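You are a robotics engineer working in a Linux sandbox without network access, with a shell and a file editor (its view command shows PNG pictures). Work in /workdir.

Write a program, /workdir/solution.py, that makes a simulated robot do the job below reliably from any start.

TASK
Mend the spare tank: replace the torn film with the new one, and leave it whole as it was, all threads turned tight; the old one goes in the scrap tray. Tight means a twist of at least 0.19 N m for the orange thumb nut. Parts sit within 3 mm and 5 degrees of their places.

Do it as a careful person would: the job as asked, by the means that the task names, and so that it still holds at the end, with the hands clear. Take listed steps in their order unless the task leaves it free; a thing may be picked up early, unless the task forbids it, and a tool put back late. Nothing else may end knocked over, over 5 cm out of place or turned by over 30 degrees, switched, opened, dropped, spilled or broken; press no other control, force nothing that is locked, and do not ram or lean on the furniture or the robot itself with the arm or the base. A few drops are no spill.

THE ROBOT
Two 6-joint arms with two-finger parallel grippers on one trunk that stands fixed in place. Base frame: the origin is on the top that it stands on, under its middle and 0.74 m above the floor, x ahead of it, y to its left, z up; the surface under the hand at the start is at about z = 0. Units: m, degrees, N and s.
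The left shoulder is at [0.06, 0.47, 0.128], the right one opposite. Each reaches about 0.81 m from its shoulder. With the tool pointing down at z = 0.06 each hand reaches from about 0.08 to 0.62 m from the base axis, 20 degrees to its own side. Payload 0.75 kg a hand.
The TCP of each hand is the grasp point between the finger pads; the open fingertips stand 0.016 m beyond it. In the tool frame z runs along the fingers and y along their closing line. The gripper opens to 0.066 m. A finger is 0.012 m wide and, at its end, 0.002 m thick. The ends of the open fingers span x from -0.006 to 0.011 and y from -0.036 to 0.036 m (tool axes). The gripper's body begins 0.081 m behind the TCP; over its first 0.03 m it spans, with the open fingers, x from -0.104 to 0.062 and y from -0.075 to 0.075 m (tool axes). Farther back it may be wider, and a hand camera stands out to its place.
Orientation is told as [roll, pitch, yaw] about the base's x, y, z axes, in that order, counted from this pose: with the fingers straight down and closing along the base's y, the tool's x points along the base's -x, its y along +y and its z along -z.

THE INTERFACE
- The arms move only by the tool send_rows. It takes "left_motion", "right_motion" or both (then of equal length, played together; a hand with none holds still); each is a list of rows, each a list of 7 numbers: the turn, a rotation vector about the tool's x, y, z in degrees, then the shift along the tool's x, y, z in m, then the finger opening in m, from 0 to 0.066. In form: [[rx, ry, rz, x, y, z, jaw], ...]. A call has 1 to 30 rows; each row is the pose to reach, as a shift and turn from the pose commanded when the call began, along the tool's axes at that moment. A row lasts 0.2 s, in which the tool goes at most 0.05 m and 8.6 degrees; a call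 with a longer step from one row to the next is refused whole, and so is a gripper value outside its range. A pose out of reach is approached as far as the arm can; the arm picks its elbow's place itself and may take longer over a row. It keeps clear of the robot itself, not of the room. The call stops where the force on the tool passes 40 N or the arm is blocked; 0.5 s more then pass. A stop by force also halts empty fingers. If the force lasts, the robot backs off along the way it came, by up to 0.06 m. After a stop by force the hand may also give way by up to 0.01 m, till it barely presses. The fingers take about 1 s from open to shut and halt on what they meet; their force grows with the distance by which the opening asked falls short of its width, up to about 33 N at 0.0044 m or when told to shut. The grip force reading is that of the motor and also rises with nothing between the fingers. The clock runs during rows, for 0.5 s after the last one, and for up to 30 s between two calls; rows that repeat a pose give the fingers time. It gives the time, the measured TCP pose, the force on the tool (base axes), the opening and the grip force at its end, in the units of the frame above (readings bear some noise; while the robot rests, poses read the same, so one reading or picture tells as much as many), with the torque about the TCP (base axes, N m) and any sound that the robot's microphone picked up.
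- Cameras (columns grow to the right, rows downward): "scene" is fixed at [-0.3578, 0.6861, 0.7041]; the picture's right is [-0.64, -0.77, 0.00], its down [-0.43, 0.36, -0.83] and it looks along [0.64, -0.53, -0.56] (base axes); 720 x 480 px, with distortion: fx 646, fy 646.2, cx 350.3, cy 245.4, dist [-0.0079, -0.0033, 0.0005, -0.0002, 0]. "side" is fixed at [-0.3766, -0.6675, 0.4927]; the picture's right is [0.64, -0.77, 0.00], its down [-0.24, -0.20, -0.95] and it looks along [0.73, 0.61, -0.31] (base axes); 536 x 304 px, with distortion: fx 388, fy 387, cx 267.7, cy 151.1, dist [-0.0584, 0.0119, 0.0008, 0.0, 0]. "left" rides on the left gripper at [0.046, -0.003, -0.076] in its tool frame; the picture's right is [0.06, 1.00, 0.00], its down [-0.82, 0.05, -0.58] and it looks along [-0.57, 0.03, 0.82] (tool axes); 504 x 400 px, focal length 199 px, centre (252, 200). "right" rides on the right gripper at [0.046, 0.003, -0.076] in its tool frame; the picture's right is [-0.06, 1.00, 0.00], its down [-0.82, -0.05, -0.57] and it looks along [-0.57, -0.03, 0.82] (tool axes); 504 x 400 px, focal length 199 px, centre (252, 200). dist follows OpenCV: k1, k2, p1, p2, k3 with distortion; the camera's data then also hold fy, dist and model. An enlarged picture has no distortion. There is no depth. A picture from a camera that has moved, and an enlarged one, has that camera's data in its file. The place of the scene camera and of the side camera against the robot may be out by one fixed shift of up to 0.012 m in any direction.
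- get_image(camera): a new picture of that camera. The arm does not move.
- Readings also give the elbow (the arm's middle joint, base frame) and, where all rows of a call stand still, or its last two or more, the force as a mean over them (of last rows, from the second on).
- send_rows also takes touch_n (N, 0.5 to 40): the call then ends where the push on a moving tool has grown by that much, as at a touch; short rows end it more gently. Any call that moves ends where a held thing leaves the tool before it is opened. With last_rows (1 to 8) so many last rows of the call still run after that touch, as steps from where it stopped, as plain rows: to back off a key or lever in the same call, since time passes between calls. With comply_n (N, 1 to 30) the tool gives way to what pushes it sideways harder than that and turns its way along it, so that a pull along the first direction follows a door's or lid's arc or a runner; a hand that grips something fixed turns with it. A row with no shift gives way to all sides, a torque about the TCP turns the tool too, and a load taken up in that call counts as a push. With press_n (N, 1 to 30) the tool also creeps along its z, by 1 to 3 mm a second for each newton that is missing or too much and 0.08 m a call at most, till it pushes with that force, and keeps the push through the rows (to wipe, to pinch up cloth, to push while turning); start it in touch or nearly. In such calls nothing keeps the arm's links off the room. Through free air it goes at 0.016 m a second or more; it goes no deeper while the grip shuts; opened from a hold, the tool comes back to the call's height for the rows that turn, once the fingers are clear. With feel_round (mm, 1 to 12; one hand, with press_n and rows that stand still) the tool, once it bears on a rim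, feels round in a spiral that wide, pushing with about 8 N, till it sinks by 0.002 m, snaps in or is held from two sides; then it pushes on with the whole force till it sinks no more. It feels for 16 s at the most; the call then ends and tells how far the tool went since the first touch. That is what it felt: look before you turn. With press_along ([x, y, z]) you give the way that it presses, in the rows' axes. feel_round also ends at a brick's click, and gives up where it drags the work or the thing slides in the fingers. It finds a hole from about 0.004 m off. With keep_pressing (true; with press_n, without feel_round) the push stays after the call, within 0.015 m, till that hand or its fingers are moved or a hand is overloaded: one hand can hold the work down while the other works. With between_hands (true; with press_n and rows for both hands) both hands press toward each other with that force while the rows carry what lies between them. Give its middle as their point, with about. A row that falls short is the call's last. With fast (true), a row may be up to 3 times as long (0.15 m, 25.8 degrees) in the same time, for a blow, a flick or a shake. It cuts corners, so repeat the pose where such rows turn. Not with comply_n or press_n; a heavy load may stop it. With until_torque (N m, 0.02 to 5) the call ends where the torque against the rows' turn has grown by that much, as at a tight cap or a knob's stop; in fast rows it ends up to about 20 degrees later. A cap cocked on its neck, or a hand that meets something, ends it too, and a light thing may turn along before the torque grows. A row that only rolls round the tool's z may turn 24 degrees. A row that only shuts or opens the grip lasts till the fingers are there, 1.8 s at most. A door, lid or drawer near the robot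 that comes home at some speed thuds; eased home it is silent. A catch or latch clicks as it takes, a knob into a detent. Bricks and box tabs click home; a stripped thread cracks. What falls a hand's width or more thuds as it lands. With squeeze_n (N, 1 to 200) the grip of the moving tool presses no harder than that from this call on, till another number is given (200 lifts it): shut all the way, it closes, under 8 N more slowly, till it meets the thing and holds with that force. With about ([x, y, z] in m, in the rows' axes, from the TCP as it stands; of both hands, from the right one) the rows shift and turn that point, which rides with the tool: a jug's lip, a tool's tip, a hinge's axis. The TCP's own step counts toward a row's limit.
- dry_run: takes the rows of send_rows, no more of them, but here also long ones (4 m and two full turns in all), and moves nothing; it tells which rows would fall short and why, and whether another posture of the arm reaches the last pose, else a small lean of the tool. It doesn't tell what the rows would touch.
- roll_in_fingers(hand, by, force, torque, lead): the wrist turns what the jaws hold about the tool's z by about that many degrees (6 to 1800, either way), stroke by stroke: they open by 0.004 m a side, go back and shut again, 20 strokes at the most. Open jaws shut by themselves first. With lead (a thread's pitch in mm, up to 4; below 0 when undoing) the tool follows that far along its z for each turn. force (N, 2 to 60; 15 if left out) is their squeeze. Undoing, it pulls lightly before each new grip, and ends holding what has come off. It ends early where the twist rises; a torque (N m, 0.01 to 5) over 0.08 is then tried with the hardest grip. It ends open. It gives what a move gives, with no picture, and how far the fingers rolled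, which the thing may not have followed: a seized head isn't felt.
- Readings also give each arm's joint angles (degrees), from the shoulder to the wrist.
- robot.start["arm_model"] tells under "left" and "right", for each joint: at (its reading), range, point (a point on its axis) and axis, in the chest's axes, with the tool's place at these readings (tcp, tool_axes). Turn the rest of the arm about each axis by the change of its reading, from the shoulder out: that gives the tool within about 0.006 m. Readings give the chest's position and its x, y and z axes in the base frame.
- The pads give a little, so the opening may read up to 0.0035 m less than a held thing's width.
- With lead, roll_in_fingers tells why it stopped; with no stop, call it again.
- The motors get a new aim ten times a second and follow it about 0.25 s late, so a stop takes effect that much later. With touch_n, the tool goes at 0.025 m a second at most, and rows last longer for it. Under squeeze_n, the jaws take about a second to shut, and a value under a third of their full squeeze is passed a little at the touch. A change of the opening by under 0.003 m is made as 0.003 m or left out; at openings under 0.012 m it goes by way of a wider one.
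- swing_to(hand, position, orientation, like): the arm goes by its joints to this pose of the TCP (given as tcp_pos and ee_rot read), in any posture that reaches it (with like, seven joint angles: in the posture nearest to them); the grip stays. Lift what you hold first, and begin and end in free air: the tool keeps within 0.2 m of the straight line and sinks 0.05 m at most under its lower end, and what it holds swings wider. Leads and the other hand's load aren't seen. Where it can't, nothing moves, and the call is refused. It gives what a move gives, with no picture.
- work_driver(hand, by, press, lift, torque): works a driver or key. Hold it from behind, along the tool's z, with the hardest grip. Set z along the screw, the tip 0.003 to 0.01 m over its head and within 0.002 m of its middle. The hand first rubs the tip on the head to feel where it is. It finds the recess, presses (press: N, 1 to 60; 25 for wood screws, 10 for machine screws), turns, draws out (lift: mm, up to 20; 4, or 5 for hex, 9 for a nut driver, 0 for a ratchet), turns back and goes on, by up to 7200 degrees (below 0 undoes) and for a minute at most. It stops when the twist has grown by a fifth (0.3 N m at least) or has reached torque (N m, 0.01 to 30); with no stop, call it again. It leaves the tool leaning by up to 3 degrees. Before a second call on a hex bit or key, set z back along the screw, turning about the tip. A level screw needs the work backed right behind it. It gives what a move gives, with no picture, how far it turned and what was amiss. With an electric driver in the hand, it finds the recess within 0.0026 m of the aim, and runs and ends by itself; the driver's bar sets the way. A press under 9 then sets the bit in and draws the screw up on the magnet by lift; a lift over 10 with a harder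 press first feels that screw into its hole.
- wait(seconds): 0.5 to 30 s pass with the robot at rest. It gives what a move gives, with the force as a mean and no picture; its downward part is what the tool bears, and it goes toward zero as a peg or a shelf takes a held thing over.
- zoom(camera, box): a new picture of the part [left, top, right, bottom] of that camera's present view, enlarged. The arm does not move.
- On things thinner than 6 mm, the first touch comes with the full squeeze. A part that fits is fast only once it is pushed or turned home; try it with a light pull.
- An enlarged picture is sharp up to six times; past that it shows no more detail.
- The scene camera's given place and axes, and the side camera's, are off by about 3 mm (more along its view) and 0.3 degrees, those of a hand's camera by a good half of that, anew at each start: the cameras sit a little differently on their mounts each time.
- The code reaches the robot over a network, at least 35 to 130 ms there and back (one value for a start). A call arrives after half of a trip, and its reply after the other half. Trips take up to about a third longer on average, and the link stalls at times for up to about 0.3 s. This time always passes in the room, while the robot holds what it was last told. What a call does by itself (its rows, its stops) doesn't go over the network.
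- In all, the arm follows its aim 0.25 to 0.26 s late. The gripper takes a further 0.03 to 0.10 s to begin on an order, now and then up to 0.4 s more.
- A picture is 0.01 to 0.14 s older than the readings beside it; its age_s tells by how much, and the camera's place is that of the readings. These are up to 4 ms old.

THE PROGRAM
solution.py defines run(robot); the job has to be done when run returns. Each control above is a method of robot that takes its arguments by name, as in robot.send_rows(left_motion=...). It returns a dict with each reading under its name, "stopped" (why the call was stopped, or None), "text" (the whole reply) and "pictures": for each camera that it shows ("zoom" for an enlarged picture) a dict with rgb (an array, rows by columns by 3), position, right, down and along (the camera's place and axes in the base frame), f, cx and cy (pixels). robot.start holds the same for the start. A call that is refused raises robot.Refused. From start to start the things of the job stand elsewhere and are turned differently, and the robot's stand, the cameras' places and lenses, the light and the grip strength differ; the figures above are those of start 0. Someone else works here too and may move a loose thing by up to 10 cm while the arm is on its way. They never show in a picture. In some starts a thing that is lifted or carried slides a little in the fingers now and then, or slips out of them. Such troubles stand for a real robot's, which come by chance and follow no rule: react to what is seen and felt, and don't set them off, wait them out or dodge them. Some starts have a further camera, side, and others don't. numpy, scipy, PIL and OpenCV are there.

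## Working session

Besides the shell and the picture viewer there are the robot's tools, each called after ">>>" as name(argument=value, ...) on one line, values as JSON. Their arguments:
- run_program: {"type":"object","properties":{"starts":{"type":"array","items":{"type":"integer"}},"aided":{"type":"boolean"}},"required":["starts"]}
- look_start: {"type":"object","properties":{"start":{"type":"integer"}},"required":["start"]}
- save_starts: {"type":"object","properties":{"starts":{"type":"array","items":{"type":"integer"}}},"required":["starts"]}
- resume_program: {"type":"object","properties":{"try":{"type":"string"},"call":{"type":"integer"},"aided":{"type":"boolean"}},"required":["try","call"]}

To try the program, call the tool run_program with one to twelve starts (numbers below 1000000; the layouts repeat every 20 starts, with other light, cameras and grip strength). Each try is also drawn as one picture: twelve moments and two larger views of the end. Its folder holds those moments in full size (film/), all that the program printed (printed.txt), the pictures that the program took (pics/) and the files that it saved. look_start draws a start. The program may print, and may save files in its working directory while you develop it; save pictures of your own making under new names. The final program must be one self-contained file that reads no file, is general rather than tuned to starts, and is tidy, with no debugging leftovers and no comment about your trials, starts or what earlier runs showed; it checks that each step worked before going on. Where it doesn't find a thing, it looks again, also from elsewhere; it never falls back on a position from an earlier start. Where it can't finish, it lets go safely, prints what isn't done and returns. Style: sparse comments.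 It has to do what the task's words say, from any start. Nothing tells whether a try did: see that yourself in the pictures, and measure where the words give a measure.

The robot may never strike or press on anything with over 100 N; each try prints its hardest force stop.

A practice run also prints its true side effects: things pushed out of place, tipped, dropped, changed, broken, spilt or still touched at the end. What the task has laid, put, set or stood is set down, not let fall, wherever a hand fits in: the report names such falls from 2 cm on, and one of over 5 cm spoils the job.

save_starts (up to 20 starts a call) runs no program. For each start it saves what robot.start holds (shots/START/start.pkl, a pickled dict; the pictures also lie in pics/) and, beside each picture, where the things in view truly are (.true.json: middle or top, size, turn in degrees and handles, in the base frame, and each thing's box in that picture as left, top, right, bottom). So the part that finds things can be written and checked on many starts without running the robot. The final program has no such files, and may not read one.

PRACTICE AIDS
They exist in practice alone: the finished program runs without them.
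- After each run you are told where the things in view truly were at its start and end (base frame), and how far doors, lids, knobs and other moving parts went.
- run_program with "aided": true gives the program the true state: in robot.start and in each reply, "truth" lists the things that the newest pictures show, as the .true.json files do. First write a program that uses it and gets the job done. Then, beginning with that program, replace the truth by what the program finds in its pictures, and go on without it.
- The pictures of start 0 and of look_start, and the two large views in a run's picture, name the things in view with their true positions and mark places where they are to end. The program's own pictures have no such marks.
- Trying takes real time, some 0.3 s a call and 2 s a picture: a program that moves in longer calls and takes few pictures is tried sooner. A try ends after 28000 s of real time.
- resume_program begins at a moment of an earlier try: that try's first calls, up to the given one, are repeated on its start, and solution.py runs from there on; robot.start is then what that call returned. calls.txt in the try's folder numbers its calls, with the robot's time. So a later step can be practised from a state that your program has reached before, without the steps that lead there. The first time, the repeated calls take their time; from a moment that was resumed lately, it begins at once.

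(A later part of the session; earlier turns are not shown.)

```bash
cd /workdir; cat dev/bench.py
```

```text
# ---------------------------------------------------------------- seeing and getting about

HOVER = 0.092
SEATED = (0.7, 0.7, 0.1, 0.05, 0.05, 0.4)
LYING = (4, 4, 0.5, 0.3, 0.3, 3)
STUDS = np.array([(sx * 0.0485, sy * 0.0755, 0.0) for sx, sy in CORNERS])


def hover(T):
    return raised(T, max(0.04, HOVER - T[2, 3]))


def best_fit(view, part, guesses, doubt, reaches):
    """How well the part's edges fit the picture from the best of several first guesses, and its pose there."""
    found = []
    for T in guesses:
        trial = Part(part.name, part.shape, T, doubt)
        fit = Fit([view], [trial], reaches)
        found.append((fit.count(trial) / (fit.expected[0] + 8), fit.motion(0) @ T))
    return max(found, key=lambda c: c[0])


class Failure(Exception):
    """A step could not be done."""


class Astray(Failure):
    """A thing is not where it was thought to be, in the hand or on the table."""


class Bench:
    """The things and where they are; the stops that hold the tank are the landmark for all cameras."""

    def __init__(self, robot):
        self.arms = [Arm(robot, 'left'), Arm(robot, 'right')]
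        self.cameras = [Camera(robot, name) for name in ('scene', 'side') if name in robot.start['pictures']]
        self.room, self.ready = Room(), []
        self.stops = Part('stops', STOPS, np.eye(4))
        self.plate = Part('plate', PLATE, np.eye(4), (0.5, 0.5, 0.02, 0.02, 0.02, 0.3))
        self.old = Part('torn film', OLD_FILM, flat(0, 0, 0.008), SEATED)
        self.gasket = Part('gasket', GASKET, flat(0, 0, 0.012), SEATED)
        self.rim = Part('rim', RIM, flat(0, 0, 0.015), SEATED)
        self.nuts = [Part('nut', NUT, flat(x, y, 0.035), (0.5, 0.5, 0.2, 0.1, 0.1, 0.1)) for x, y, _ in STUDS]
        self.new, self.tray = Part('new film', NEW_FILM, np.eye(4)), Part('tray', TRAY, np.eye(4))
        self.tank = [self.stops, self.plate, self.old, self.gasket, self.rim, *self.nuts]
        self.loose = []

    def nearest(self, T):
        return min(self.arms, key=lambda arm: norm(T[:2, 3] - arm.chain.points[0, :2]))

    def check(self, arm, stopped):
        if arm.held and arm.opening < GRIPS[arm.held.shape].width - 0.005:
            raise Astray(f'the {arm.held.name} slipped out of the fingers')
        if stopped:
            raise Failure(f'the {arm.side} arm was stopped: {stopped}')

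    def rise(self, arm):
        by = HOVER - arm.T[2, 3]
        if arm.held:
            by = max(by, HOVER - 0.022 - arm.held.lowest())
        if by > 0.01:
            self.check(arm, arm.move(raised(arm.T, by), step=0.015))

    def travel(self, arm, goal, jaw=None):
        self.rise(arm)
        way = self.room.route(arm, goal)
        if not way:
            raise Failure(f'the {arm.side} arm has no clear way')
        for T in way:
            self.check(arm, arm.move(T, jaw))

    def park(self, arm):
        goal = down(0.2, arm.sign * 0.35, 0.23)
        if arm.miss(goal) > 0.03:
            self.travel(arm, goal)

    def use(self, arm):
        """Clear the other arm away; a hand's first look is at the tank, which shows how far its readings are off."""
        self.park(self.arms[arm is self.arms[0]])
        if arm not in self.ready:
            self.ready.append(arm)
            for height in (0.2, 0.13):
                self.travel(arm, self.stops.T @ down(0.01, arm.sign * 0.07, height), WIDE)
                if not self.sight(arm, *self.tank):
                    raise Failure(f'the {arm.side} hand does not see the tank')
            if not arm.calibrated:
                arm.calibrate()

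    def sight(self, arm, *sought, box=None, least=None):
        """Look with the hand's camera and fit all that it should see; tells whether the sought things show there."""
        view, firsts = arm.look(box), [{}]
        parts = self.tank + [p for p in self.loose if p in sought or p is arm.held or norm((p.T - sought[0].T)[:3, 3]) < 0.08]
        if arm.held:
            axes = block_diag(arm.T[:3, :3], arm.T[:3, :3])
            arm.held.cov = axes @ np.diag(np.square(GRIPS[arm.held.shape].play)) @ axes.T
        mover = arm if sought[0] in self.tank else sought[0]
        distance = norm(view.eye - sought[0].T[:3, 3])
        doubt = np.sqrt(np.diag(arm.cov + sought[0].cov))
        span = min(0.045, 2.5 * np.hypot(doubt[:2].max() / 1000, np.radians(doubt[3:5].max()) * distance))
        if span > 0.004 and mover is not arm.held:
            yaws = np.arange(-3, 4) * min(3.0, doubt[5])
            firsts.append({mover: search(view, parts, [p for p in sought if p is not arm.held], span, max(0.002, span / 12), yaws)})
        reaches = (6, 4, 2, 1, 1) if firsts[1:] or arm.held else (3, 2, 1, 1)
        fit = max((Fit([view], parts, reaches, arm, first) for first in firsts), key=lambda fit: fit.matched.sum())
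        if arm.held and fit.share(arm.held) < 0.55:
            fit = max(fit, Fit([view], parts, (20, 12) + reaches, arm), key=lambda fit: fit.matched.sum())
        seen = fit.count(*sought) >= 20 and fit.share(*sought) > (least or (0.45 if fit.count(*sought) < 100 else 0.33))
        if seen:
            fit.accept()
        return seen

    def lookouts(self, near):
        """Pictures from above the table, the nearest to the given pose first."""
        poses = [down(x, y, 0.29) for x in (0.36, 0.2) for y in (-0.45, -0.2, 0.2, 0.45)]
        poses += [down(0.06, s * 0.24, 0.29, -s * 90) for s in (-1, 1)] + [down(0.44, s * 0.35, 0.27) for s in (-1, 1)]
        for T in sorted(poses, key=lambda T: norm((T - near)[:2, 3])):
            arm = self.nearest(T)
            if not any(a.held for a in self.arms) and self.room.ease(arm, [T]) > 0.01:
                self.park(self.arms[arm is self.arms[0]])
                self.travel(arm, T, WIDE)
                yield arm.look()

    def survey(self):
        """Find the tank, the leaflet and the bare table."""
        for arm in self.arms:
            x, y, z = arm.T[:3, 3]
            self.check(arm, arm.move(down(min(x, 0.2), y, max(z, 0.25))))
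            self.park(arm)
            arm.calibrate()
        views = {camera: [camera.first, camera.look()] for camera in self.cameras}
        fixed = [view for pair in views.values() for view in pair]
        bodies = [(p.shape, p.T) for p in self.tank]
        for view in chain(fixed, self.lookouts(flat(0.25, 0))):
            score, T = spot([view], bodies, [ORANGE, RED, YELLOW], (0.25, 0), (0.3, 0.35), range(-30, 31, 6), 1)[0]
            if score > 0.42:
                break
        else:
            raise Failure('the tank was not found')
        arm = self.nearest(T)
        self.shift(T)
        arm.cov[:2, :2], arm.cov[5, 5] = np.eye(2) * 300, 16
        self.use(arm)
        back = flat(*(arm.raw - arm.T)[:2, 3])
        self.shift(back)
        arm.correct(back)
        for camera, pair in views.items():
            fit = Fit(pair[:1], self.tank, (8, 4, 3), camera, {camera: search(pair[0], self.tank, self.tank, 0.04, 0.003)})
            if fit.share(*self.tank) > 0.4:
                camera.correct(inv(fit.motion(-1)))
                for view in pair:
                    view.move(camera.motion)
        for view in fixed:
            self.room.add_table(view)
        self.find_leaflet(fixed)

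    def shift(self, motion):
        for part in self.tank:
            part.T = motion @ part.T

    def disturb(self):
        """Allow for the play of the tank in its stops and of its layers on the studs."""
        for part in self.tank[1:]:
            part.loosen((0.6, 0.6, 0, 0, 0, 0.4))

    def find_leaflet(self, views):
        more = self.lookouts(self.stops.T @ flat(0.2, 0))
        for _ in range(4):
            score, T = spot(views, [(LEAFLET_FOOT, np.eye(4))], [WHITE], (0.4, 0), (0.25, 0.3), range(-20, 21, 2), 1, True)[0]
            trials = [Part('leaflet', LEAFLET, T @ flat(0, dy) @ LEAFLET_SLOPE, (15, 25, 0.1, 0.1, 0.1, 3))
                      for dy in (0, -0.04, 0.04, -0.08, 0.08)]
            fit = max((Fit(views, [trial], (25, 12, 6, 3)) for trial in trials), key=lambda fit: fit.matched[0])
            if score > 0.15 and fit.share(*fit.parts) > 0.35:
                leaflet = fit.parts[0]
                leaflet.T = fit.motion(0) @ leaflet.T
                self.room.leaflet = leaflet
                self.room.wall = max(leaflet.T[0, 3] + 0.2, PLAN[0, :, 0][self.room.bare.sum(0) > 25].max(initial=0) + 0.01)
                return
            views = views + list(islice(more, 2))

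    def others(self, part):
        return [p for p in self.tank + self.loose if p is not part]

    def candidates(self, view, part, near, within, floors=(0.0,)):
        """Places in the picture that may be the part, the likeliest first: [(likeness, pose), ...]."""
        for thing in (self.room.leaflet, *(arm.held for arm in self.arms)):
            if thing:
                view.hide(thing.shape, thing.T)
        body, colour = [(part.shape, np.eye(4))], COLOURS[part.shape]
        if part.shape is NUT:
            twins = [p.T for p in self.others(part) if p.shape is NUT]
            for T in twins:
                view.hide(NUT, T)
            return [(score, T) for score, T in spot([view], body, [colour], near, within, [0]) if score > 0.25]
        if part is self.tray:
            view.hide(KEEP_CLEAR, self.stops.T)
        found = []
        for floor in floors:
            for score, T in spot([view], body, [colour], near, within, range(-90, 90, 6), 2, colour >= BLACK, floor):
                if score > 0.17:
                    likeness, T = best_fit(view, part, [T], (10, 10, 5, 2, 2, 4), (25, 15, 8, 4, 2))
                    found.append((likeness * min(1, 2 * score), T))
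        return sorted(found, key=lambda c: -c[0])

    def find(self, part):
        """Look for a loose thing, in the fixed cameras and then from above, and make sure of it from close by."""
        known = part in self.loose
        if known and self.confirm(part, part.T):
            return
        at_hand = [camera.look() for camera in self.cameras] + [arm.look() for arm in self.arms]
        tried = []
        for views in chain([at_hand], ([view] for view in self.lookouts(part.T))):
            found = [c for view in views for c in self.candidates(view, part, (0.25, 0), (0.4, 0.68))]
            found.sort(key=lambda c: known * norm((c[1] - part.T)[:2, 3]) - c[0])
            for likeness, T in found[:3]:
                if likeness > 0.2 and sum(norm((T - other)[:2, 3]) < 0.04 for other in tried) < 1 + (likeness > 0.5):
                    tried.append(T)
                    if self.confirm(part, T):
                        self.loose += [part] * (not known)
                        return
        raise Failure(f'the {part.name} was not found')

    def go_over(self, T, height):
        """Bring a hand's camera over a place; gives that arm, or None."""
        arm = next((arm for arm in self.arms if arm.held), self.nearest(T))
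        load = arm.held and (arm.held.shape, arm.hold)
        yaws = sorted(yaw_of(T) + np.array([0, 180]), key=lambda yaw: abs(wrap(yaw - tool_yaw(arm.T))))
        for back, yaw, z in product((0.04 if load else 0.012, 0.08), yaws + [yaw + 90 for yaw in yaws], (height, 0.29)):
            goal = down(*T[:2, 3], z, yaw) @ flat(back, 0)
            if self.room.ease(arm, [goal], load) > 0.015:
                self.use(arm)
                self.travel(arm, goal, None if load else WIDE)
                return arm
        return None

    def confirm(self, part, T):
        """Look from above for the part near a pose, and take its pose in all six ways from there."""
        nut, height = part.shape is NUT, 0.27 if part is self.tray else 0.22
        floors = (0.0,) if part is self.tray or part not in self.loose else (0.0, 0.022, 0.045)
        likeness = 0.0
        for _ in range(3):
            arm = self.go_over(T, height)
            if not arm:
                break
            view, before = arm.look(), T
            if not arm.held:
                self.room.add_table(view)
            found = self.candidates(view, part, T[:2, 3], (0.14, 0.14), floors)
            if not found:
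                return False
            T = found[0][1]
            if nut and height > 0.2:
                T, height = flat(*self.nut_guesses(view, part, T)[0][:2, 3]), 0.115
                continue
            if nut:
                middle = np.clip(view.project(apply(T, KNOB)), 42, view.size - 43)
                view = arm.look(np.r_[middle - 42, middle + 42])
                likeness, T = best_fit(view, part, self.nut_guesses(view, part, T), (5, 5, 5, 8, 8, 8), (6, 4, 2, 1, 1))
            elif part is self.tray:
                guesses = [T @ flat(x, y) for x, y in product((0, -0.02, 0.02), repeat=2)]
                likeness, T = best_fit(view, part, guesses, (10, 10, 3, 1, 1, 4), (15, 8, 4, 2))
            else:
                leans = [turn(x=x, y=y) for x, y in ((0, 0), (-14, 0), (14, 0), (0, -18), (0, 18))]
                guesses = [P @ pose(rotation=R) for _, P in found[:2] for R in leans[:1 if found[0][0] > 0.85 else 5]]
                likeness, T = best_fit(view, part, guesses, (10, 10, 10, 6, 6, 4), (20, 12, 8, 4, 2, 1))
            if likeness > 0.7 or norm((T - before)[:2, 3]) < 0.02:
                break
        if likeness > 0.5:
            part.set(T @ flat(0, 0, 0, 180 * (abs(wrap(yaw_of(T) - yaw_of(part.T))) > 90)), (3, 3, 3, 2, 2, 2))
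        return likeness > 0.5

    def nut_guesses(self, view, nut, T):
        """The ways in which a nut can rest on whatever lies in its line of sight."""
        ray = apply(T, KNOB) - view.eye
        bodies = [(p.shape, p.T) for p in self.others(nut)] + [(GROUND, np.eye(4))]
        guesses = []
        for tilt, step in ((0, 360), (180, 360), (34, 45), (90, 30)):
            eye = view.eye - apply(nut_resting(tilt), KNOB)
            foot = eye + cast(eye, ray[None], bodies)[0][0] * ray
            guesses += [flat(*foot, yaw) @ nut_resting(tilt) for yaw in range(0, 360, step)]
        return guesses
```

```bash
cd /workdir; cat dev/job.py; cat dev/debug.py
```

```text
# ---------------------------------------------------------------- handling

STUD_TOP, NUT_FREE, NUT_HOME = 0.048, 0.0407, 0.035
CLOSE_UP = (168, 70, 336, 233)


class Hands(Bench):
    def lower(self, arm, goal, slack=0.003):
        """Go down feeling the way; tells whether the tool came within `slack` of the goal's height."""
        for _ in range(3):
            height = arm.T[2, 3]
            stopped = arm.move(goal, step=0.004, touch_n=5)
            self.check(arm, None)
            if arm.T[2, 3] - goal[2, 3] < (slack if stopped else 0.001) or height - arm.T[2, 3] < 0.0007:
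                break
        return arm.T[2, 3] - goal[2, 3] < slack

    def approach(self, arm, part, hold):
        """Bring the open fingers round a thing, looking again on the way."""
        sought = [part] + [p for p in self.tank if part in self.tank and p is not part]
        self.use(arm)
        self.travel(arm, hover(part.T @ hold), GRIPS[part.shape].jaw)
        if part in self.loose:
            part.loosen((8, 8, 0, 0, 0, 3))
        else:
            self.disturb()
        for _ in range(4):
            if not self.sight(arm, *sought):
                raise Astray(f'the {part.name} is not where it was')
            if arm.miss(raised(part.T @ hold, 0.026)) < 0.0015:
                break
            self.check(arm, arm.settle(raised(part.T @ hold, 0.026), 0.001, step=0.015))
        if not self.lower(arm, part.T @ hold):
            raise Astray(f'the fingers do not get round the {part.name}')
        if arm.miss(part.T @ hold) > 0.0012:
            arm.move(part.T @ hold)

    def slide(self, arm, height):
        """Move the held part along the studs to a height; the thick rim jams unless it is levelled on the way."""
        part = arm.held
        stride = 0.008 if part is self.rim else 0.06
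        at = inv(self.plate.T) @ part.T
        line = flat(*at[:2, 3], 0, yaw_of(at)) if part.shape is NUT else flat(0, 0, 0, 180 * round(yaw_of(at) / 180))
        for _ in range(12):
            z = np.clip(height, part.T[2, 3] - stride, part.T[2, 3] + stride)
            arm.move(self.plate.T @ raised(line, z) @ inv(arm.hold), step=0.003, touch_n=8)
            self.check(arm, None)
            self.disturb()
            self.sight(arm, part, *self.tank)
            if abs(part.T[2, 3] - height) < 0.003:
                return
        raise Failure(f'the {part.name} sticks on the studs')

    def take(self, arm, part):
        arm.grip(0.0)
        if abs(arm.opening - GRIPS[part.shape].width) > 0.003:
            raise Astray(f'the fingers missed the {part.name}')
        # The shut fingers square and centre what they hold.
        hold = min(GRIPS[part.shape].holds, key=lambda hold: arm.miss(part.T @ hold))
        error = inv(arm.T) @ part.T @ hold
        arm.held, arm.hold = part, pose(error[:3, 3] * (1, 0, 1), rotmat(rotvec(error[:3, :3]) * (1, 1, 0))) @ inv(hold)
        if part in self.tank:
            self.tank.remove(part)
            self.loose.append(part)
            self.slide(arm, STUD_TOP + 0.009)
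        else:
            self.check(arm, arm.move(raised(arm.T, 0.02), step=0.004))
            self.sight(arm, part)

    def release(self, arm):
        part, arm.held = arm.held, None
        arm.grip(GRIPS[part.shape].jaw)
        self.check(arm, arm.move(raised(arm.T, 0.035), step=0.012))

    def easiest(self, part, goals, arms, holds=None):
        """The easiest way to take a thing from where it is to one of the goals: its ease, the arm, the hold and the goal."""
        ways = []
        for arm, hold in product(arms, holds or GRIPS[part.shape].holds):
            here = part.T @ hold
            ease = min(0.04, self.room.ease(arm, [here, hover(here)])) - 0.1 * abs(here[2, 1])
            for goal in goals:
                there = goal @ hold
                liking = 0.02 * arm.spare(there) - 1e-5 * abs(arm.swing(here, there))
                ways.append((min(ease, self.room.ease(arm, [there, hover(there)])) + liking, arm, hold, goal))
        return max(ways, key=lambda way: way[0])

    def bring(self, part, base, goal, put, arms=None):
        """Take a thing to a pose on the base (None for the table), fetching it again whenever it gets away."""
        def goals():
            return [(base.T if base else np.eye(4)) @ goal @ flat(0, 0, 0, yaw) for yaw in SYMMETRY.get(part.shape, [0])]

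        for _ in range(6):
            try:
                ease, arm, hold, _ = self.easiest(part, goals(), arms or self.arms)
                if ease < 0:
                    raise Failure(f'the {part.name} is out of reach')
                if part.shape is NUT and part in self.tank:
                    self.unscrew(arm, part)
                else:
                    self.approach(arm, part, hold)
                self.take(arm, part)
                best = self.easiest(part, goals(), [arm], [inv(arm.hold)])[3]
                return put(arm, base, inv(base.T) @ best if base else best)
            except Astray as trouble:
                print(f'Trying again: {trouble}.')
                self.recover(part)
        raise Failure(f'the {part.name} keeps getting away')

    def recover(self, part):
        for arm in self.arms:
            arm.held = None
            if arm.jaw < 0.02:
                arm.grip(GRIPS[part.shape].jaw)
            self.rise(arm)
        if part in self.tank:
            self.ready.clear()
        else:
            self.find(part)

    def place_for(self, part, arm, shape, taken=()):
        """A bare place on the table near the tank, where the arm can set the part down and fetch it again."""
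        taken = [(p.shape, p.T) for p in self.tank + self.loose if p is not part] + [(KEEP_CLEAR, self.stops.T), *taken]
        near = self.stops.T @ flat(-0.1, arm.sign * 0.2)
        for view in chain([None], self.lookouts(near)):
            if view:
                self.room.add_table(view)
            for margin in (0.035, 0.022):
                points = self.room.places(shape, taken, margin)
                for point in points[np.argsort(np.linalg.norm(points - part.T[:3, 3], axis=1))][:600:3]:
                    goal = pose(point, self.stops.T[:3, :3])
                    there = Part(part.name, part.shape, goal)
                    if norm(point - self.stops.T[:3, 3]) < 0.42 and self.easiest(there, [goal], [arm])[0] > 0.04:
                        return goal
        raise Failure(f'there is no room for the {part.name}')

    def set_down(self, arm, base, goal):
        part = arm.held
        if base:
            self.travel(arm, raised(hover(base.T @ goal @ inv(arm.hold)), 0.02) @ flat(0.05, 0))
            base.loosen((8, 8, 0, 0, 0, 3))
            if not self.sight(arm, base, least=0.42):
                self.find(base)
            goal = flat(*base.T[:2, 3], 0, yaw_of(base.T)) @ goal
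        self.travel(arm, hover(goal @ inv(arm.hold)))
        self.sight(arm, part)
        self.check(arm, arm.settle(raised(goal @ inv(arm.hold), 0.012), 0.002, step=0.015))
        if not self.lower(arm, raised(goal @ inv(arm.hold), -0.003), 0.008):
            raise Failure(f'something is in the way of the {part.name}')
        self.release(arm)
        part.set(goal, LYING)
        if not self.sight(arm, part):
            raise Astray(f'the {part.name} is not where it was set down')

    def slip_on(self, arm, plate, goal):
        """Bring the held part's holes over their studs and let it down to the goal, a pose on the plate."""
        part = arm.held
        holes, within, box = (np.zeros((1, 3)), 0.0004, CLOSE_UP) if part.shape is NUT else (STUDS, 0.0007, None)

        def tool(z):
            return self.plate.T @ raised(goal, z - goal[2, 3]) @ inv(arm.hold)

        def offsets():
            self.sight(arm, part, *self.tank, box=box)
            L('OFFSET', (apply(part.T, holes) - apply(self.plate.T @ goal, holes)).ravel().round(4) * 1000)
            return apply(part.T, holes) - apply(self.plate.T @ goal, holes)

        def is_on():
            self.lower(arm, tool(NUT_FREE - 0.001))
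            return offsets()[:, 2].max() + goal[2, 3] < STUD_TOP - 0.004

        for radius in (0.0008, 0.0012, 0.0018, 0.0025):
            self.travel(arm, tool(STUD_TOP + 0.02) @ flat(-0.03, 0))
            self.check(arm, arm.settle(tool(STUD_TOP + 0.012) @ flat(-0.025, 0), 0.002))
            self.disturb()
            self.sight(arm, part, *self.tank)
            offsets()
            for _ in range(5):
                self.check(arm, arm.settle(tool(STUD_TOP + 0.005), 0.0004, step=0.012))
                if np.abs(offsets()[:, :2]).max() < within:
                    break
            if is_on():
                break
            angles = np.linspace(0, 4 * np.pi, 24)
            radii = radius * np.sin(angles / 4) ** 2
            pressed = tool(STUD_TOP - 0.004)
            arm.follow([flat(r * np.cos(a), r * np.sin(a)) @ pressed for r, a in zip(radii, angles)], free=False)
            if is_on():
                break
        else:
            raise Failure(f'the {part.name} does not go over the studs')
        if part.shape is not NUT:
            self.slide(arm, goal[2, 3] + 0.001)
            self.lower(arm, tool(goal[2, 3] - 0.001))
        self.release(arm)
        part.set(self.plate.T @ goal, (0.7, 0.7, 2, 1, 1, 0.4))
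        seen = self.sight(arm, part, *self.tank)
        heights = apply(part.T, holes)[:, 2] - goal[2, 3]
        L('SEATED', seen, heights * 1000)
        if not seen or np.abs(heights).max() > 0.003:
            raise Astray(f'the {part.name} is not seated')
        self.loose.remove(part)
        self.tank.append(part)
        part.set(flat(*part.T[:2, 3], goal[2, 3], yaw_of(part.T)), SEATED)

    def strokes(self, arm, nut):
        """The lowest yaw and the width of the widest clear turn of the hand on a nut."""
        yaws = arm.heading(nut.T) + np.arange(-160, 161, 5)
        gaps = self.room.clearance([down(*nut.T[:2, 3], 0.054, yaw) for yaw in yaws])
        for least in (0.012, 0.008, 0.005, 0.002):
            clear = np.flatnonzero(gaps > least)
            run = max(np.split(clear, np.flatnonzero(np.diff(clear) > 1) + 1), key=len)
            width = min(240, 5 * (len(run) - 1))
            if width >= 80:
                return yaws[run].mean() - width / 2, width
        raise Failure('there is no room to turn a nut')

    def gauge(self, arm, nut):
        """The height of a nut on its stud."""
        nut.loosen((0.3, 0.3, 2, 0, 0, 0))
        if not self.sight(arm, nut, box=CLOSE_UP):
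            raise Astray('the nut is not on its stud')
        L('NUT height', nut.T[2, 3])
        return nut.T[2, 3]

    def unscrew(self, arm, nut):
        """Turn a nut until its thread is free; it stays on its stud."""
        low, width = self.strokes(arm, nut)
        nut.T = flat(*nut.T[:3, 3])
        hold = down(0, 0, 0.019, low)
        self.approach(arm, nut, hold)
        height = 0.0
        for _ in range(5):
            turns = 1000 * (NUT_FREE - nut.T[2, 3]) + 1.0
            for _ in range(int(np.ceil(turns * 360 / (width - 12)))):
                self.check(arm, arm.spin(nut.T @ hold, [(width, 0.0), (-width, 0.034)]))
                nut.T[2, 3] = min(NUT_FREE, nut.T[2, 3] + (width - 12) / 360e3)
            before, height = height, self.gauge(arm, nut)
            if height > NUT_FREE - (0.002 if height - before < 0.0004 else 0.0005):
                return
        raise Failure('a nut does not come loose')

    def tighten(self, arm, start):
        """Turn a snug nut on in small steps; tells whether it bore a twist well above what counts as tight."""
        self.check(arm, arm.spin(start, [(-2, 0.0)]))
        twists = []
        for _ in range(17):
            self.check(arm, arm.send([(flat(0, 0, 0, 4), 0.0)] * 2))
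            twists.append(arm.torque)
            if len(twists) > 1 and np.mean(twists[-2:]) > 0.34:
                break
        L('TWISTS', twists)
        arm.grip(0.034)
        return np.convolve(twists, (0.5, 0.5)).max() > 0.3

    def screw_down(self, arm, nut):
        low, width = self.strokes(arm, nut)
        nut.T = flat(*nut.T[:3, 3])
        hold = down(0, 0, 0.019, low + width)

        def go_back():
            by = -arm.swing(nut.T @ hold, arm.T)
            self.check(arm, arm.spin(nut.T @ flat(0, 0, 0, -by) @ hold, [(by, 0.034)]))
            return by

        self.approach(arm, nut, hold)
        for stroke in range(int(14 * 360 / width)):
            pace = 9 if nut.T[2, 3] < NUT_HOME + 0.0004 + width / 360e3 else 23.5
            snug = arm.spin(nut.T @ hold, [(-width, 0.0)], pace, until_torque=0.13)
            nut.T[2, 3] = max(NUT_HOME, nut.T[2, 3] - max(0, go_back() - 12) / 360e3)
            if snug or stroke % 4 == 3:
                self.gauge(arm, nut)
            if snug and nut.T[2, 3] < NUT_HOME + 0.0015:
                if self.tighten(arm, nut.T @ hold):
                    return self.rise(arm)
                go_back()
        raise Failure('a nut does not get tight')


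# ---------------------------------------------------------------- the job


class Job(Hands):
    def steps(self):
        return [('finding the parts', self.prepare),
                ('taking the nuts off', self.nuts_off),
                ('taking the rim off', lambda: self.bring(self.rim, None, self.aside, self.set_down)),
                ('taking the gasket off', lambda: self.bring(self.gasket, self.rim, flat(0, 0, 0.02), self.set_down)),
                ('putting the torn film in the scrap tray', self.scrap_film),
                ('laying the new film', lambda: self.bring(self.new, self.plate, flat(0, 0, 0.008), self.slip_on)),
                ('putting the gasket back', lambda: self.bring(self.gasket, self.plate, flat(0, 0, 0.012), self.slip_on)),
                ('putting the rim back', lambda: self.bring(self.rim, self.plate, flat(0, 0, 0.015), self.slip_on)),
                ('tightening the nuts', self.nuts_on),
                ('clearing the hands', self.clear)]

    def prepare(self):
        self.survey()
        self.find(self.new)
        self.aside = self.place_for(self.rim, self.arms[0], GASKET)

    def nuts_off(self):
        for nut in sorted(self.nuts, key=lambda nut: self.nearest(nut.T).sign):
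            arm = self.nearest(nut.T)
            self.bring(nut, None, self.place_for(nut, arm, NUT, [(GASKET, self.aside)]), self.set_down, [arm])

    def scrap_film(self):
        self.find(self.tray)
        self.bring(self.old, self.tray, flat(0, 0, 0.004), self.set_down)

    def nuts_on(self):
        for nut, (x, y, _) in sorted(zip(self.nuts, STUDS), key=lambda pair: -pair[1][1]):
            arm = self.nearest(self.plate.T @ flat(x, y))
            self.bring(nut, self.plate, flat(x, y, NUT_FREE), self.slip_on, [arm])
            self.screw_down(arm, nut)

    def clear(self):
        for arm in self.arms:
            self.park(arm)


def run(robot):
    job = Job(robot)
    for name, step in job.steps():
        L('STEP', name)
        step()


# ======== development hooks ========
import re, pickle, os, time, traceback, inspect
np.set_printoptions(precision=4, suppress=True, linewidth=170)
_LOG = []
_state = dict(n=0, fits=0, t=0, truth={})
def L(*a):
    with open('log.txt', 'a') as f: print(re.sub(r' +', ' ', ' '.join(map(str, ('[%d %.0fs]' % (_state['n'], _state['t']), *a)))).replace('[ ', '[').replace(', ', ' '), file=f)
def P6(T): return '(%.1f %.1f %.1f|%.1f %.1f %.1f)' % (*(T[:3, 3] * 1000), *Rotation.from_matrix(T[:3, :3] if T[2, 2] > 0 else T[:3, :3] @ DOWN).as_euler('xyz', degrees=True))
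def draw(view, bodies, s=1.5, edges=None):
    im = cv2.resize(np.clip(view.rgb * 1.2, 0, 255).astype(np.uint8)[..., ::-1], None, fx=s, fy=s, interpolation=cv2.INTER_CUBIC)
    cs, _ = cv2.findContours(cv2.resize(view.hidden, None, fx=s, fy=s, interpolation=cv2.INTER_NEAREST), cv2.RETR_LIST, cv2.CHAIN_APPROX_NONE)
    cv2.drawContours(im, cs, -1, (255, 255, 0), 1)
    if not bodies: return im
    P, N, a, b, o = (edges or outline)(view, bodies)
    if len(P) == 0: return im
    px = view.project(P); tol = max(1, .4e-3 * view.f / np.median(view.depth(P))); seen, q = find_edges(view, P, N, a, b, round(2 * tol))
    for p, e, qq in zip(px, seen, q):
        cv2.circle(im, tuple(((p + .5) * s * 16 - 8).astype(int)), 16, (0, 255, 0) if qq > .25 and norm(p - e) < tol else (255, 0, 255), -1, cv2.LINE_AA, 4)
    return im
_Fit = Fit
_FITS = []
_view_init = View.__init__
def _vi(self, picture): _view_init(self, picture); self.call = _state['n']
View.__init__ = _vi
class Fit(_Fit):
    def __init__(self, views, parts, *a, **kw):
        _Fit.__init__(self, views, parts, *a, **kw)
        if 'edges' not in kw and getattr(views[0], 'call', None):
            v = views[0]; names = {id(s): n for n, s in globals().items() if isinstance(s, Shape)}
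            _FITS.append(dict(call=v.call, eye=v.eye, axes=v.axes, hidden=cv2.imencode('.png', v.hidden)[1], parts=[(p.name, names[id(p.shape)], p.T.copy(), p.cov.copy(), h) for p, h in zip(self.parts, self.held)], arm=self.arm and (self.arm.T, self.arm.cov), reaches=a[0], first={self.movers.index(k): M for k, M in (a[2] if len(a) > 2 else {}).items()}, x=self.x, matched=self.matched, expected=self.expected, who=inspect.stack(0)[1].function))
        _state['fits'] += 1
        who = '<'.join(f.function for f in inspect.stack(0)[1:3])
        name = 'f%04d_%03d' % (_state['n'], _state['fits'])
        L('fit', name, who, ' '.join('%s %d/%d' % (p.name[:4], m, e) + (' ' + P6(self.motion(i) @ p.T) if e and (np.abs(self.x[i]).max() > .25 or self.held[i]) else '') for i, (p, m, e) in enumerate(zip(self.parts, self.matched, self.expected)) if e), 'arm', self.x[-1].round(2) if self.arm else '')
        if DRAW:
            ims = [draw(v, [(p.shape, self.apparent(i) @ p.T) for i, p in enumerate(self.parts)], edges=kw.get('edges')) for v in views]
            h = max(i.shape[0] for i in ims)
            cv2.imwrite(name + '.jpg', np.hstack([cv2.copyMakeBorder(i, 0, h - i.shape[0], 0, 0, cv2.BORDER_CONSTANT) for i in ims]), [cv2.IMWRITE_JPEG_QUALITY, 85])
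DRAW = False
def _enc(o):
    out = {k: v for k, v in o.items() if k != 'pictures'}
    out['pictures'] = {c: dict(p, rgb=cv2.imencode('.png', p['rgb'])[1]) for c, p in o.get('pictures', {}).items()}
    return out
def _dec(o):
    return dict(o, pictures={c: dict(p, rgb=cv2.imdecode(p['rgb'], 1)) for c, p in o['pictures'].items()})
def _truth(o):
    new = {}
    for t in o.get('truth') or []: new.setdefault(t['name'], []).append(t)
    for n, ts in new.items():
        text = ' '.join('(%.0f %.0f %.0f y%.0f t%.0f)' % (*(np.array(t['centre']) * 1000), t['yaw'], t['tilt']) for t in ts if 'centre' in t)
        if text != _state['truth'].get(n, (0, 0))[1]: L('   TRUTH', n, text)
        _state['truth'][n] = ts, text
class _Spy:
    def __init__(self, robot):
        self._r = robot; self.start = robot.start; self.Refused = robot.Refused; self._old = []
        if RESUME:
            old, start = pickle.load(open('/workdir/runs/%s/log.pkl' % RESUME[0], 'rb'))
            self._old = old[:RESUME[1]]; self.start = _dec(start)
            if len(RESUME) > 2:
                _LOG.extend(self._old); _state['n'] = len(self._old)
                self.start = dict(self.start, **{k: v for k, v in robot.start.items() if k.startswith(('left', 'right', 'truth'))})
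    def __getattr__(self, name):
        def call(**kw):
            global DRAW
            _state['n'] += 1
            DRAW = _state['n'] >= len(self._old) or DRAW_ALL
            if _state['n'] <= len(self._old):
                oname, okw, o = self._old[_state['n'] - 1]
                assert oname == name and ('left_motion' in kw) == ('left_motion' in okw), ('replay diverged', _state['n'], name, oname)
                o = _dec(o); kw = okw
            else:
                try: o = getattr(self._r, name)(**kw)
                except self._r.Refused as e:
                    L('REFUSED', name, str(e)[:300], kw); raise
            _state['t'] = o.get('time_s', _state['t'])
            _LOG.append((name, kw, _enc(o)))
            if name not in ('get_image', 'zoom'):
                side = kw.get('hand') or ('left' if 'left_motion' in kw else 'right')
                extra = [l for l in o['text'].split('\n') if not l.startswith(('left', 'right', 'chest', 'time_s'))]
                opts = {k: v for k, v in kw.items() if not k.endswith('_motion') and k != 'hand'}
                if side + '_tcp_pos' in o:
                    L(name[:4], side[0], len(kw.get(side + '_motion', [])), opts or '', (np.array(o[side + '_tcp_pos']) * 1000).round(1), o[side + '_ee_rot'], 'F', o[side + '_ft_force'], 'Tz', o[side + '_wrist_torque'][2], 'op %.1f' % (o[side + '_opening'] * 1000), o[side + '_grip_force'], (o["stopped"] or "")[8:17].replace("in ", "STOP "), " | ".join(e[:200] for e in extra if not e.startswith("stopped")), (o["stopped"] or "").split(": ")[-1][:0 if "as was asked" in (o["stopped"] or "") else 90], '<'.join([f.function for f in inspect.stack(0)[2:7] if f.function not in ('follow', 'move')][:2]))
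                else: L(name, o['text'][:300])
            _truth(o)
            return o
        return call
def truth(name): return _state['truth'][name][0]
_run = run
def run(robot):
    spy = _Spy(robot)
    _truth(spy.start)
    t0 = time.time()
    try: _run(spy)
    except Exception:
        L(traceback.format_exc()); print(traceback.format_exc().strip().split('\n')[-1][:200])
    finally:
        L('real time %.0f, cpu %.0f' % (time.time() - t0, time.process_time()))
        pickle.dump((_LOG, _enc(spy.start)), open('log.pkl', 'wb')); pickle.dump(_FITS, open('fits.pkl', 'wb'))
DRAW_ALL = False
```

View /workdir/start0/pics/000_scene.png

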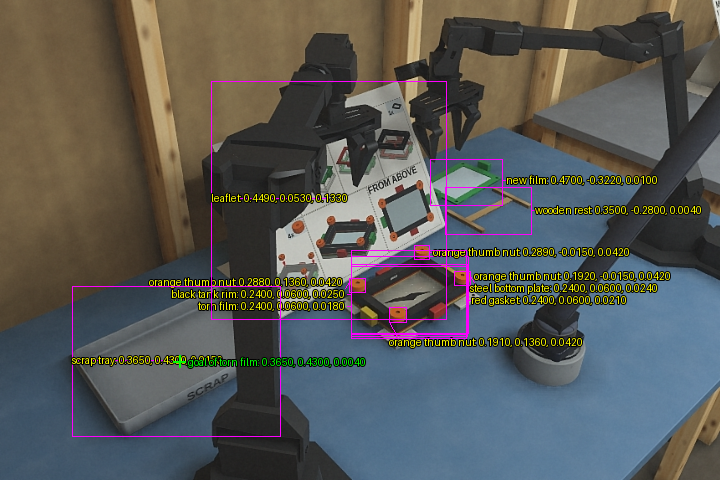

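```bash
cd /workdir; ls runs; ls runs/001* runs/002* 2>/dev/null | head -60; ls pics | head; cat dev/sub.py; cat dev/ev.py; cat dev/lg.sh; cat dev/fm.py; cat dev/tools.py
```

```text
002_start0
003_start0
004_start0
005_start0
005_start1
006_start0
007_start0
008_start0
009_start20
009_start21
009_start22
009_start23
009_start24
009_start25
009_start26
009_start27
009_start28
009_start29
010_start40
010_start46
011_start46
012_start40
012_start46
012_start53
012_start59
013_start46
014_start46
015_start40
015_start46
015_start53
015_start59
016_start40
016_start46
016_start53
016_start59
017_start40
017_start46
017_start53
017_start59
018_start61
018_start62
018_start63
018_start64
018_start65
018_start66
018_start67
018_start68
018_start69
018_start70
018_start71
018_start72
runs/002_start0:
calls.txt
film
film.png
pics
printed.txt
solution.py
def sub(p, pairs):
    p='/workdir/dev/'+p; s=open(p).read()
    for a,b in pairs:
        assert s.count(a)==1,(p,a,s.count(a))
        s=s.replace(a,b)
    open(p,'w').write(s)
import sys,pickle,glob,re,numpy as np
# lists slips and things moved while no hand held anything
for run in sys.argv[1:]:
  for d in sorted(glob.glob('/workdir/runs/%s*'%run)):
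    log,start=pickle.load(open(d+'/log.pkl','rb')); last={}; op={'left':1,'right':1}; jaw=dict(op); quiet=0
    who={int(m[1]):m[2] for m in re.finditer(r'^\[(\d+) \d+s\] send .* (\S+)$',open(d+'/log.txt').read(),re.M)}
    for n,(name,kw,o) in enumerate([(0,{},start)]+log):
        for s in op:
            if s+'_motion' in kw:
                j=kw[s+'_motion'][-1][6]
                if j==0 and jaw[s]==0 and op[s]>0.008 and o[s+'_opening']<0.006: print(d[-11:],n,'SLIP',s,'w%.0f'%(op[s]*1000),(np.array(o[s+'_tcp_pos'])*1000).round(),who.get(n),'|',(o['stopped'] or '')[:110])
                jaw[s]=j
            op[s]=o.get(s+'_opening',op[s])
        now={}
        for t in o.get('truth') or []:
            if 'centre' in t: now.setdefault(t['name'],[]).append(np.r_[np.array(t['centre'])*1000,t['yaw'],t['tilt']])
        hands=[np.array(o[s+'_tcp_pos'])*1000 for s in op if s+'_tcp_pos' in o] or hands
        quiet=0 if min(jaw.values())==0 else quiet+1
            for p in v:
                old=last.get(k,[])
                if old and quiet>3 and min(np.linalg.norm(p[:3]-q[:3]) for q in old)>12 and (len(old)>=4 or 'nut' not in k): print(d[-11:],n,'MOVED',k,p.round(),'nearest old',min(old,key=lambda q:np.linalg.norm(p[:3]-q[:3])).round(),who.get(n))
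            last[k]=(v+[q for q in last.get(k,[]) if min(np.linalg.norm(p[:3]-q[:3]) for p in v)>12])[:40] if 'nut' in k else v
#!/bin/bash
# lg.sh run from to [width]
awk -F'[][ ]' -v a=$2 -v b=$3 '/^\[/ && $2>=a && $2<=b' /workdir/runs/$1*/log.txt | sed -e "s/{'touch_n': \([0-9]*\)}/t\1/; s/{'until_torque': \([0-9.]*\)}/u\1/; s/orange thumb //; s/fit f[0-9]*_/f/; s/-0\.0\([ |)]\)/0\1/g; s/ 0\.0\([ |)]\)/ 0\1/g" | cut -c1-${4:-230}
import sys,glob,cv2,numpy as np
# fm.py run:fit ... -> /tmp/a.jpg
ims=[]
for a in sys.argv[1:]:
    if ':' in a: run,a=a.split(':')
    f=glob.glob('/workdir/runs/%s*/f*_%03d.jpg'%(run,int(a)))[0]; im=cv2.imread(f); k=min(600/im.shape[1],476/im.shape[0])
    im=cv2.resize(im,None,fx=k,fy=k,interpolation=cv2.INTER_AREA); im=cv2.copyMakeBorder(im,0,476-im.shape[0],0,600-im.shape[1],0)
    cv2.putText(im,run[-2:]+':'+a,(5,468),0,.7,(0,255,255),2); ims.append(im)
n=min(3,len(ims)); ims+=[ims[0]*0]*(-len(ims)%n)
cv2.imwrite('/tmp/a.jpg',np.vstack([np.hstack(ims[k:k+n]) for k in range(0,len(ims),n)]))
import json,sys,os,glob,pickle
sys.path.insert(0,'/workdir/dev')
for _f in('vision','parts','hand'): exec(open('/workdir/dev/%s.py'%_f).read())
from mont import mont
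np.set_printoptions(precision=3,suppress=True,linewidth=170)
def P6(T): return '(%.1f %.1f %.1f | %.2f %.2f %.2f)' % (*(T[:3, 3] * 1000), *Rotation.from_matrix(T[:3, :3] if T[2, 2] > 0 else T[:3, :3] @ DOWN).as_euler('xyz', degrees=True))
def draw(view,parts,s=2,edges=outline):
    im=cv2.resize(np.clip(view.rgb*1.2,0,255).astype(np.uint8)[...,::-1],None,fx=s,fy=s,interpolation=cv2.INTER_CUBIC)
    cs,_=cv2.findContours(cv2.resize(view.hidden,None,fx=s,fy=s,interpolation=cv2.INTER_NEAREST),cv2.RETR_LIST,cv2.CHAIN_APPROX_NONE)
    cv2.drawContours(im,cs,-1,(255,255,0),1)
    if not parts: return im
    P,N,a,b,o=edges(view,[(p.shape,p.T) for p in parts])
    if len(P)==0: return im
    px=view.project(P); tol=max(1,.4e-3*view.f/np.median(view.depth(P))); seen,q=find_edges(view,P,N,a,b,round(2*tol))
    for p,e,qq in zip(px,seen,q):
        cv2.circle(im,tuple(((p+.5)*s*16-8).astype(int)),20,(0,255,0) if qq>.25 and norm(p-e)<tol else (255,0,255),-1,cv2.LINE_AA,4)
    return im
MOUNT={'right':pose([.046,.003,-.076],Rotation.from_matrix(np.array([[-.0595,.9982,0],[-.8165,-.0487,-.575],[-.574,-.034,.818]]).T).as_matrix()),
'left':pose([.046,-.003,-.076],Rotation.from_matrix(np.array([[.0595,.9982,0],[-.8165,.0487,-.575],[-.574,.034,.818]]).T).as_matrix())}
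def tcp(o,side): return pose(o[side+'_tcp_pos'],turn(*o[side+'_ee_rot'])@DOWN)
def hview(pic,T,mount,opening=None):
    v=View(pic); C=T@mount; v.eye=C[:3,3]; v.axes=C[:3,:3].T
    if opening is not None: hide_fingers(v,T,opening)
    return v
class Cam:
    held=None
    def __init__(s,T,doubt): s.T=T; s.cov=np.diag(np.square(doubt,dtype=float))
    def correct(s,M): s.T=M@s.T
def truths(i):
    T={}
    for f in glob.glob(f'/workdir/shots/{i}/pics/*.true.json'):
        d=json.load(open(f)); d=d if isinstance(d,list) else d.get('things',d)
        for t in d: T.setdefault(t['name'],t)
    return T
class Run:
    def __init__(s,name): s.log,s.start=pickle.load(open('/workdir/runs/%s/log.pkl'%name,'rb'))
    def view(s,n):
        name,kw,o=s.log[n-1]; p=list(o['pictures'].values())[0]; p=dict(p,rgb=cv2.imdecode(p['rgb'],1)); side=kw['camera']
        if side not in('left','right'): return View(p),None
        r=[e[2] for e in s.log[:n] if side+'_tcp_pos' in e[2]][-1]; T=tcp(r,side)
        return hview(p,T,MOUNT[side],r[side+'_opening']),T
def allviews():
    """(label, truths, {name: View})"""
    for i in range(20):
        s=pickle.load(open(f'/workdir/shots/{i}/start.pkl','rb'))
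        yield i,truths(i),{c:View(p) for c,p in s['pictures'].items() if c in('scene','side')}
    for d in sorted(glob.glob('/workdir/runs/009_start*')):
        i=int(d.split('start')[1]); R=Run(d.split('/')[-1])
        V={c:View(dict(p,rgb=cv2.imdecode(p['rgb'],1))) for c,p in R.start['pictures'].items() if c in('scene','side')}
        for n,(name,kw,o) in enumerate(R.log):
            if name=='get_image': V[kw['camera']+str(n+1)]=R.view(n+1)[0]
        yield i,truths(i%20),V
STUDS=np.array([[sx*.0485,sy*.0755,0] for sx,sy in CORNERS])
```

```bash
cd /workdir; ls runs/00[2-8]*/pics | head -80; ls shots/0 shots/0/pics; cat dev/mont.py
```

```text
runs/002_start0/pics:
000_left.json
000_left.png
000_right.json
000_right.png
000_scene.json
000_scene.png
000_side.json
000_side.png
003_right.json
003_right.png
004_zoom.json
004_zoom.png
006_right.json
006_right.png
008_zoom.json
008_zoom.png
010_right.json
010_right.png
011_zoom.json
011_zoom.png
013_zoom.json
013_zoom.png
017_right.json
017_right.png
019_zoom.json
019_zoom.png
020_zoom.json
020_zoom.png

runs/003_start0/pics:
000_left.json
000_left.png
000_right.json
000_right.png
000_scene.json
000_scene.png
000_side.json
000_side.png
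006_right.json
006_right.png
007_zoom.json
007_zoom.png
009_right.json
009_right.png
010_zoom.json
010_zoom.png
013_right.json
013_right.png
014_zoom.json
014_zoom.png
016_right.json
016_right.png
017_zoom.json
017_zoom.png
019_right.json
019_right.png
020_zoom.json
020_zoom.png
026_zoom.json
026_zoom.png
028_zoom.json
028_zoom.png
030_zoom.json
030_zoom.png
033_zoom.json
033_zoom.png
035_right.json
035_right.png
039_right.json
039_right.png
043_right.json
043_right.png
047_right.json
047_right.png
051_right.json
051_right.png
053_right.json
053_right.png
055_right.json
shots/0:
pics
start.pkl

shots/0/pics:
000_left.json
000_left.png
000_left.true.json
000_right.json
000_right.png
000_right.true.json
000_scene.json
000_scene.png
000_scene.true.json
000_side.json
000_side.png
000_side.true.json
import sys,cv2,numpy as np,glob
def mont(files,out,cols=3,w=600,label=True):
    ims=[]
    for f in files:
        im=cv2.imread(f) if isinstance(f,str) else f
        h=int(w*0.8); s=min(w/im.shape[1],h/im.shape[0])
        im=cv2.resize(im,None,fx=s,fy=s,interpolation=cv2.INTER_AREA if s<1 else cv2.INTER_CUBIC)
        c=np.zeros((h,w,3),np.uint8); c[:im.shape[0],:im.shape[1]]=im[:h,:w]
        if label and isinstance(f,str): cv2.putText(c,f.split('/')[-1][:-4],(4,16),0,0.5,(0,255,255),1)
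        ims.append(c)
    while len(ims)%cols: ims.append(np.zeros_like(ims[0]))
    cv2.imwrite(out,np.vstack([np.hstack(ims[i:i+cols]) for i in range(0,len(ims),cols)]))
if __name__=='__main__':
    mont(sys.argv[4:],sys.argv[1],int(sys.argv[2]),int(sys.argv[3]))
```

```bash
cd /workdir; python3 dev/mont.py /tmp/a.jpg 3 600 runs/002_start0/pics/{003_right,004_zoom,008_zoom,011_zoom,013_zoom,019_zoom}.png
```

```text
(no output)
```

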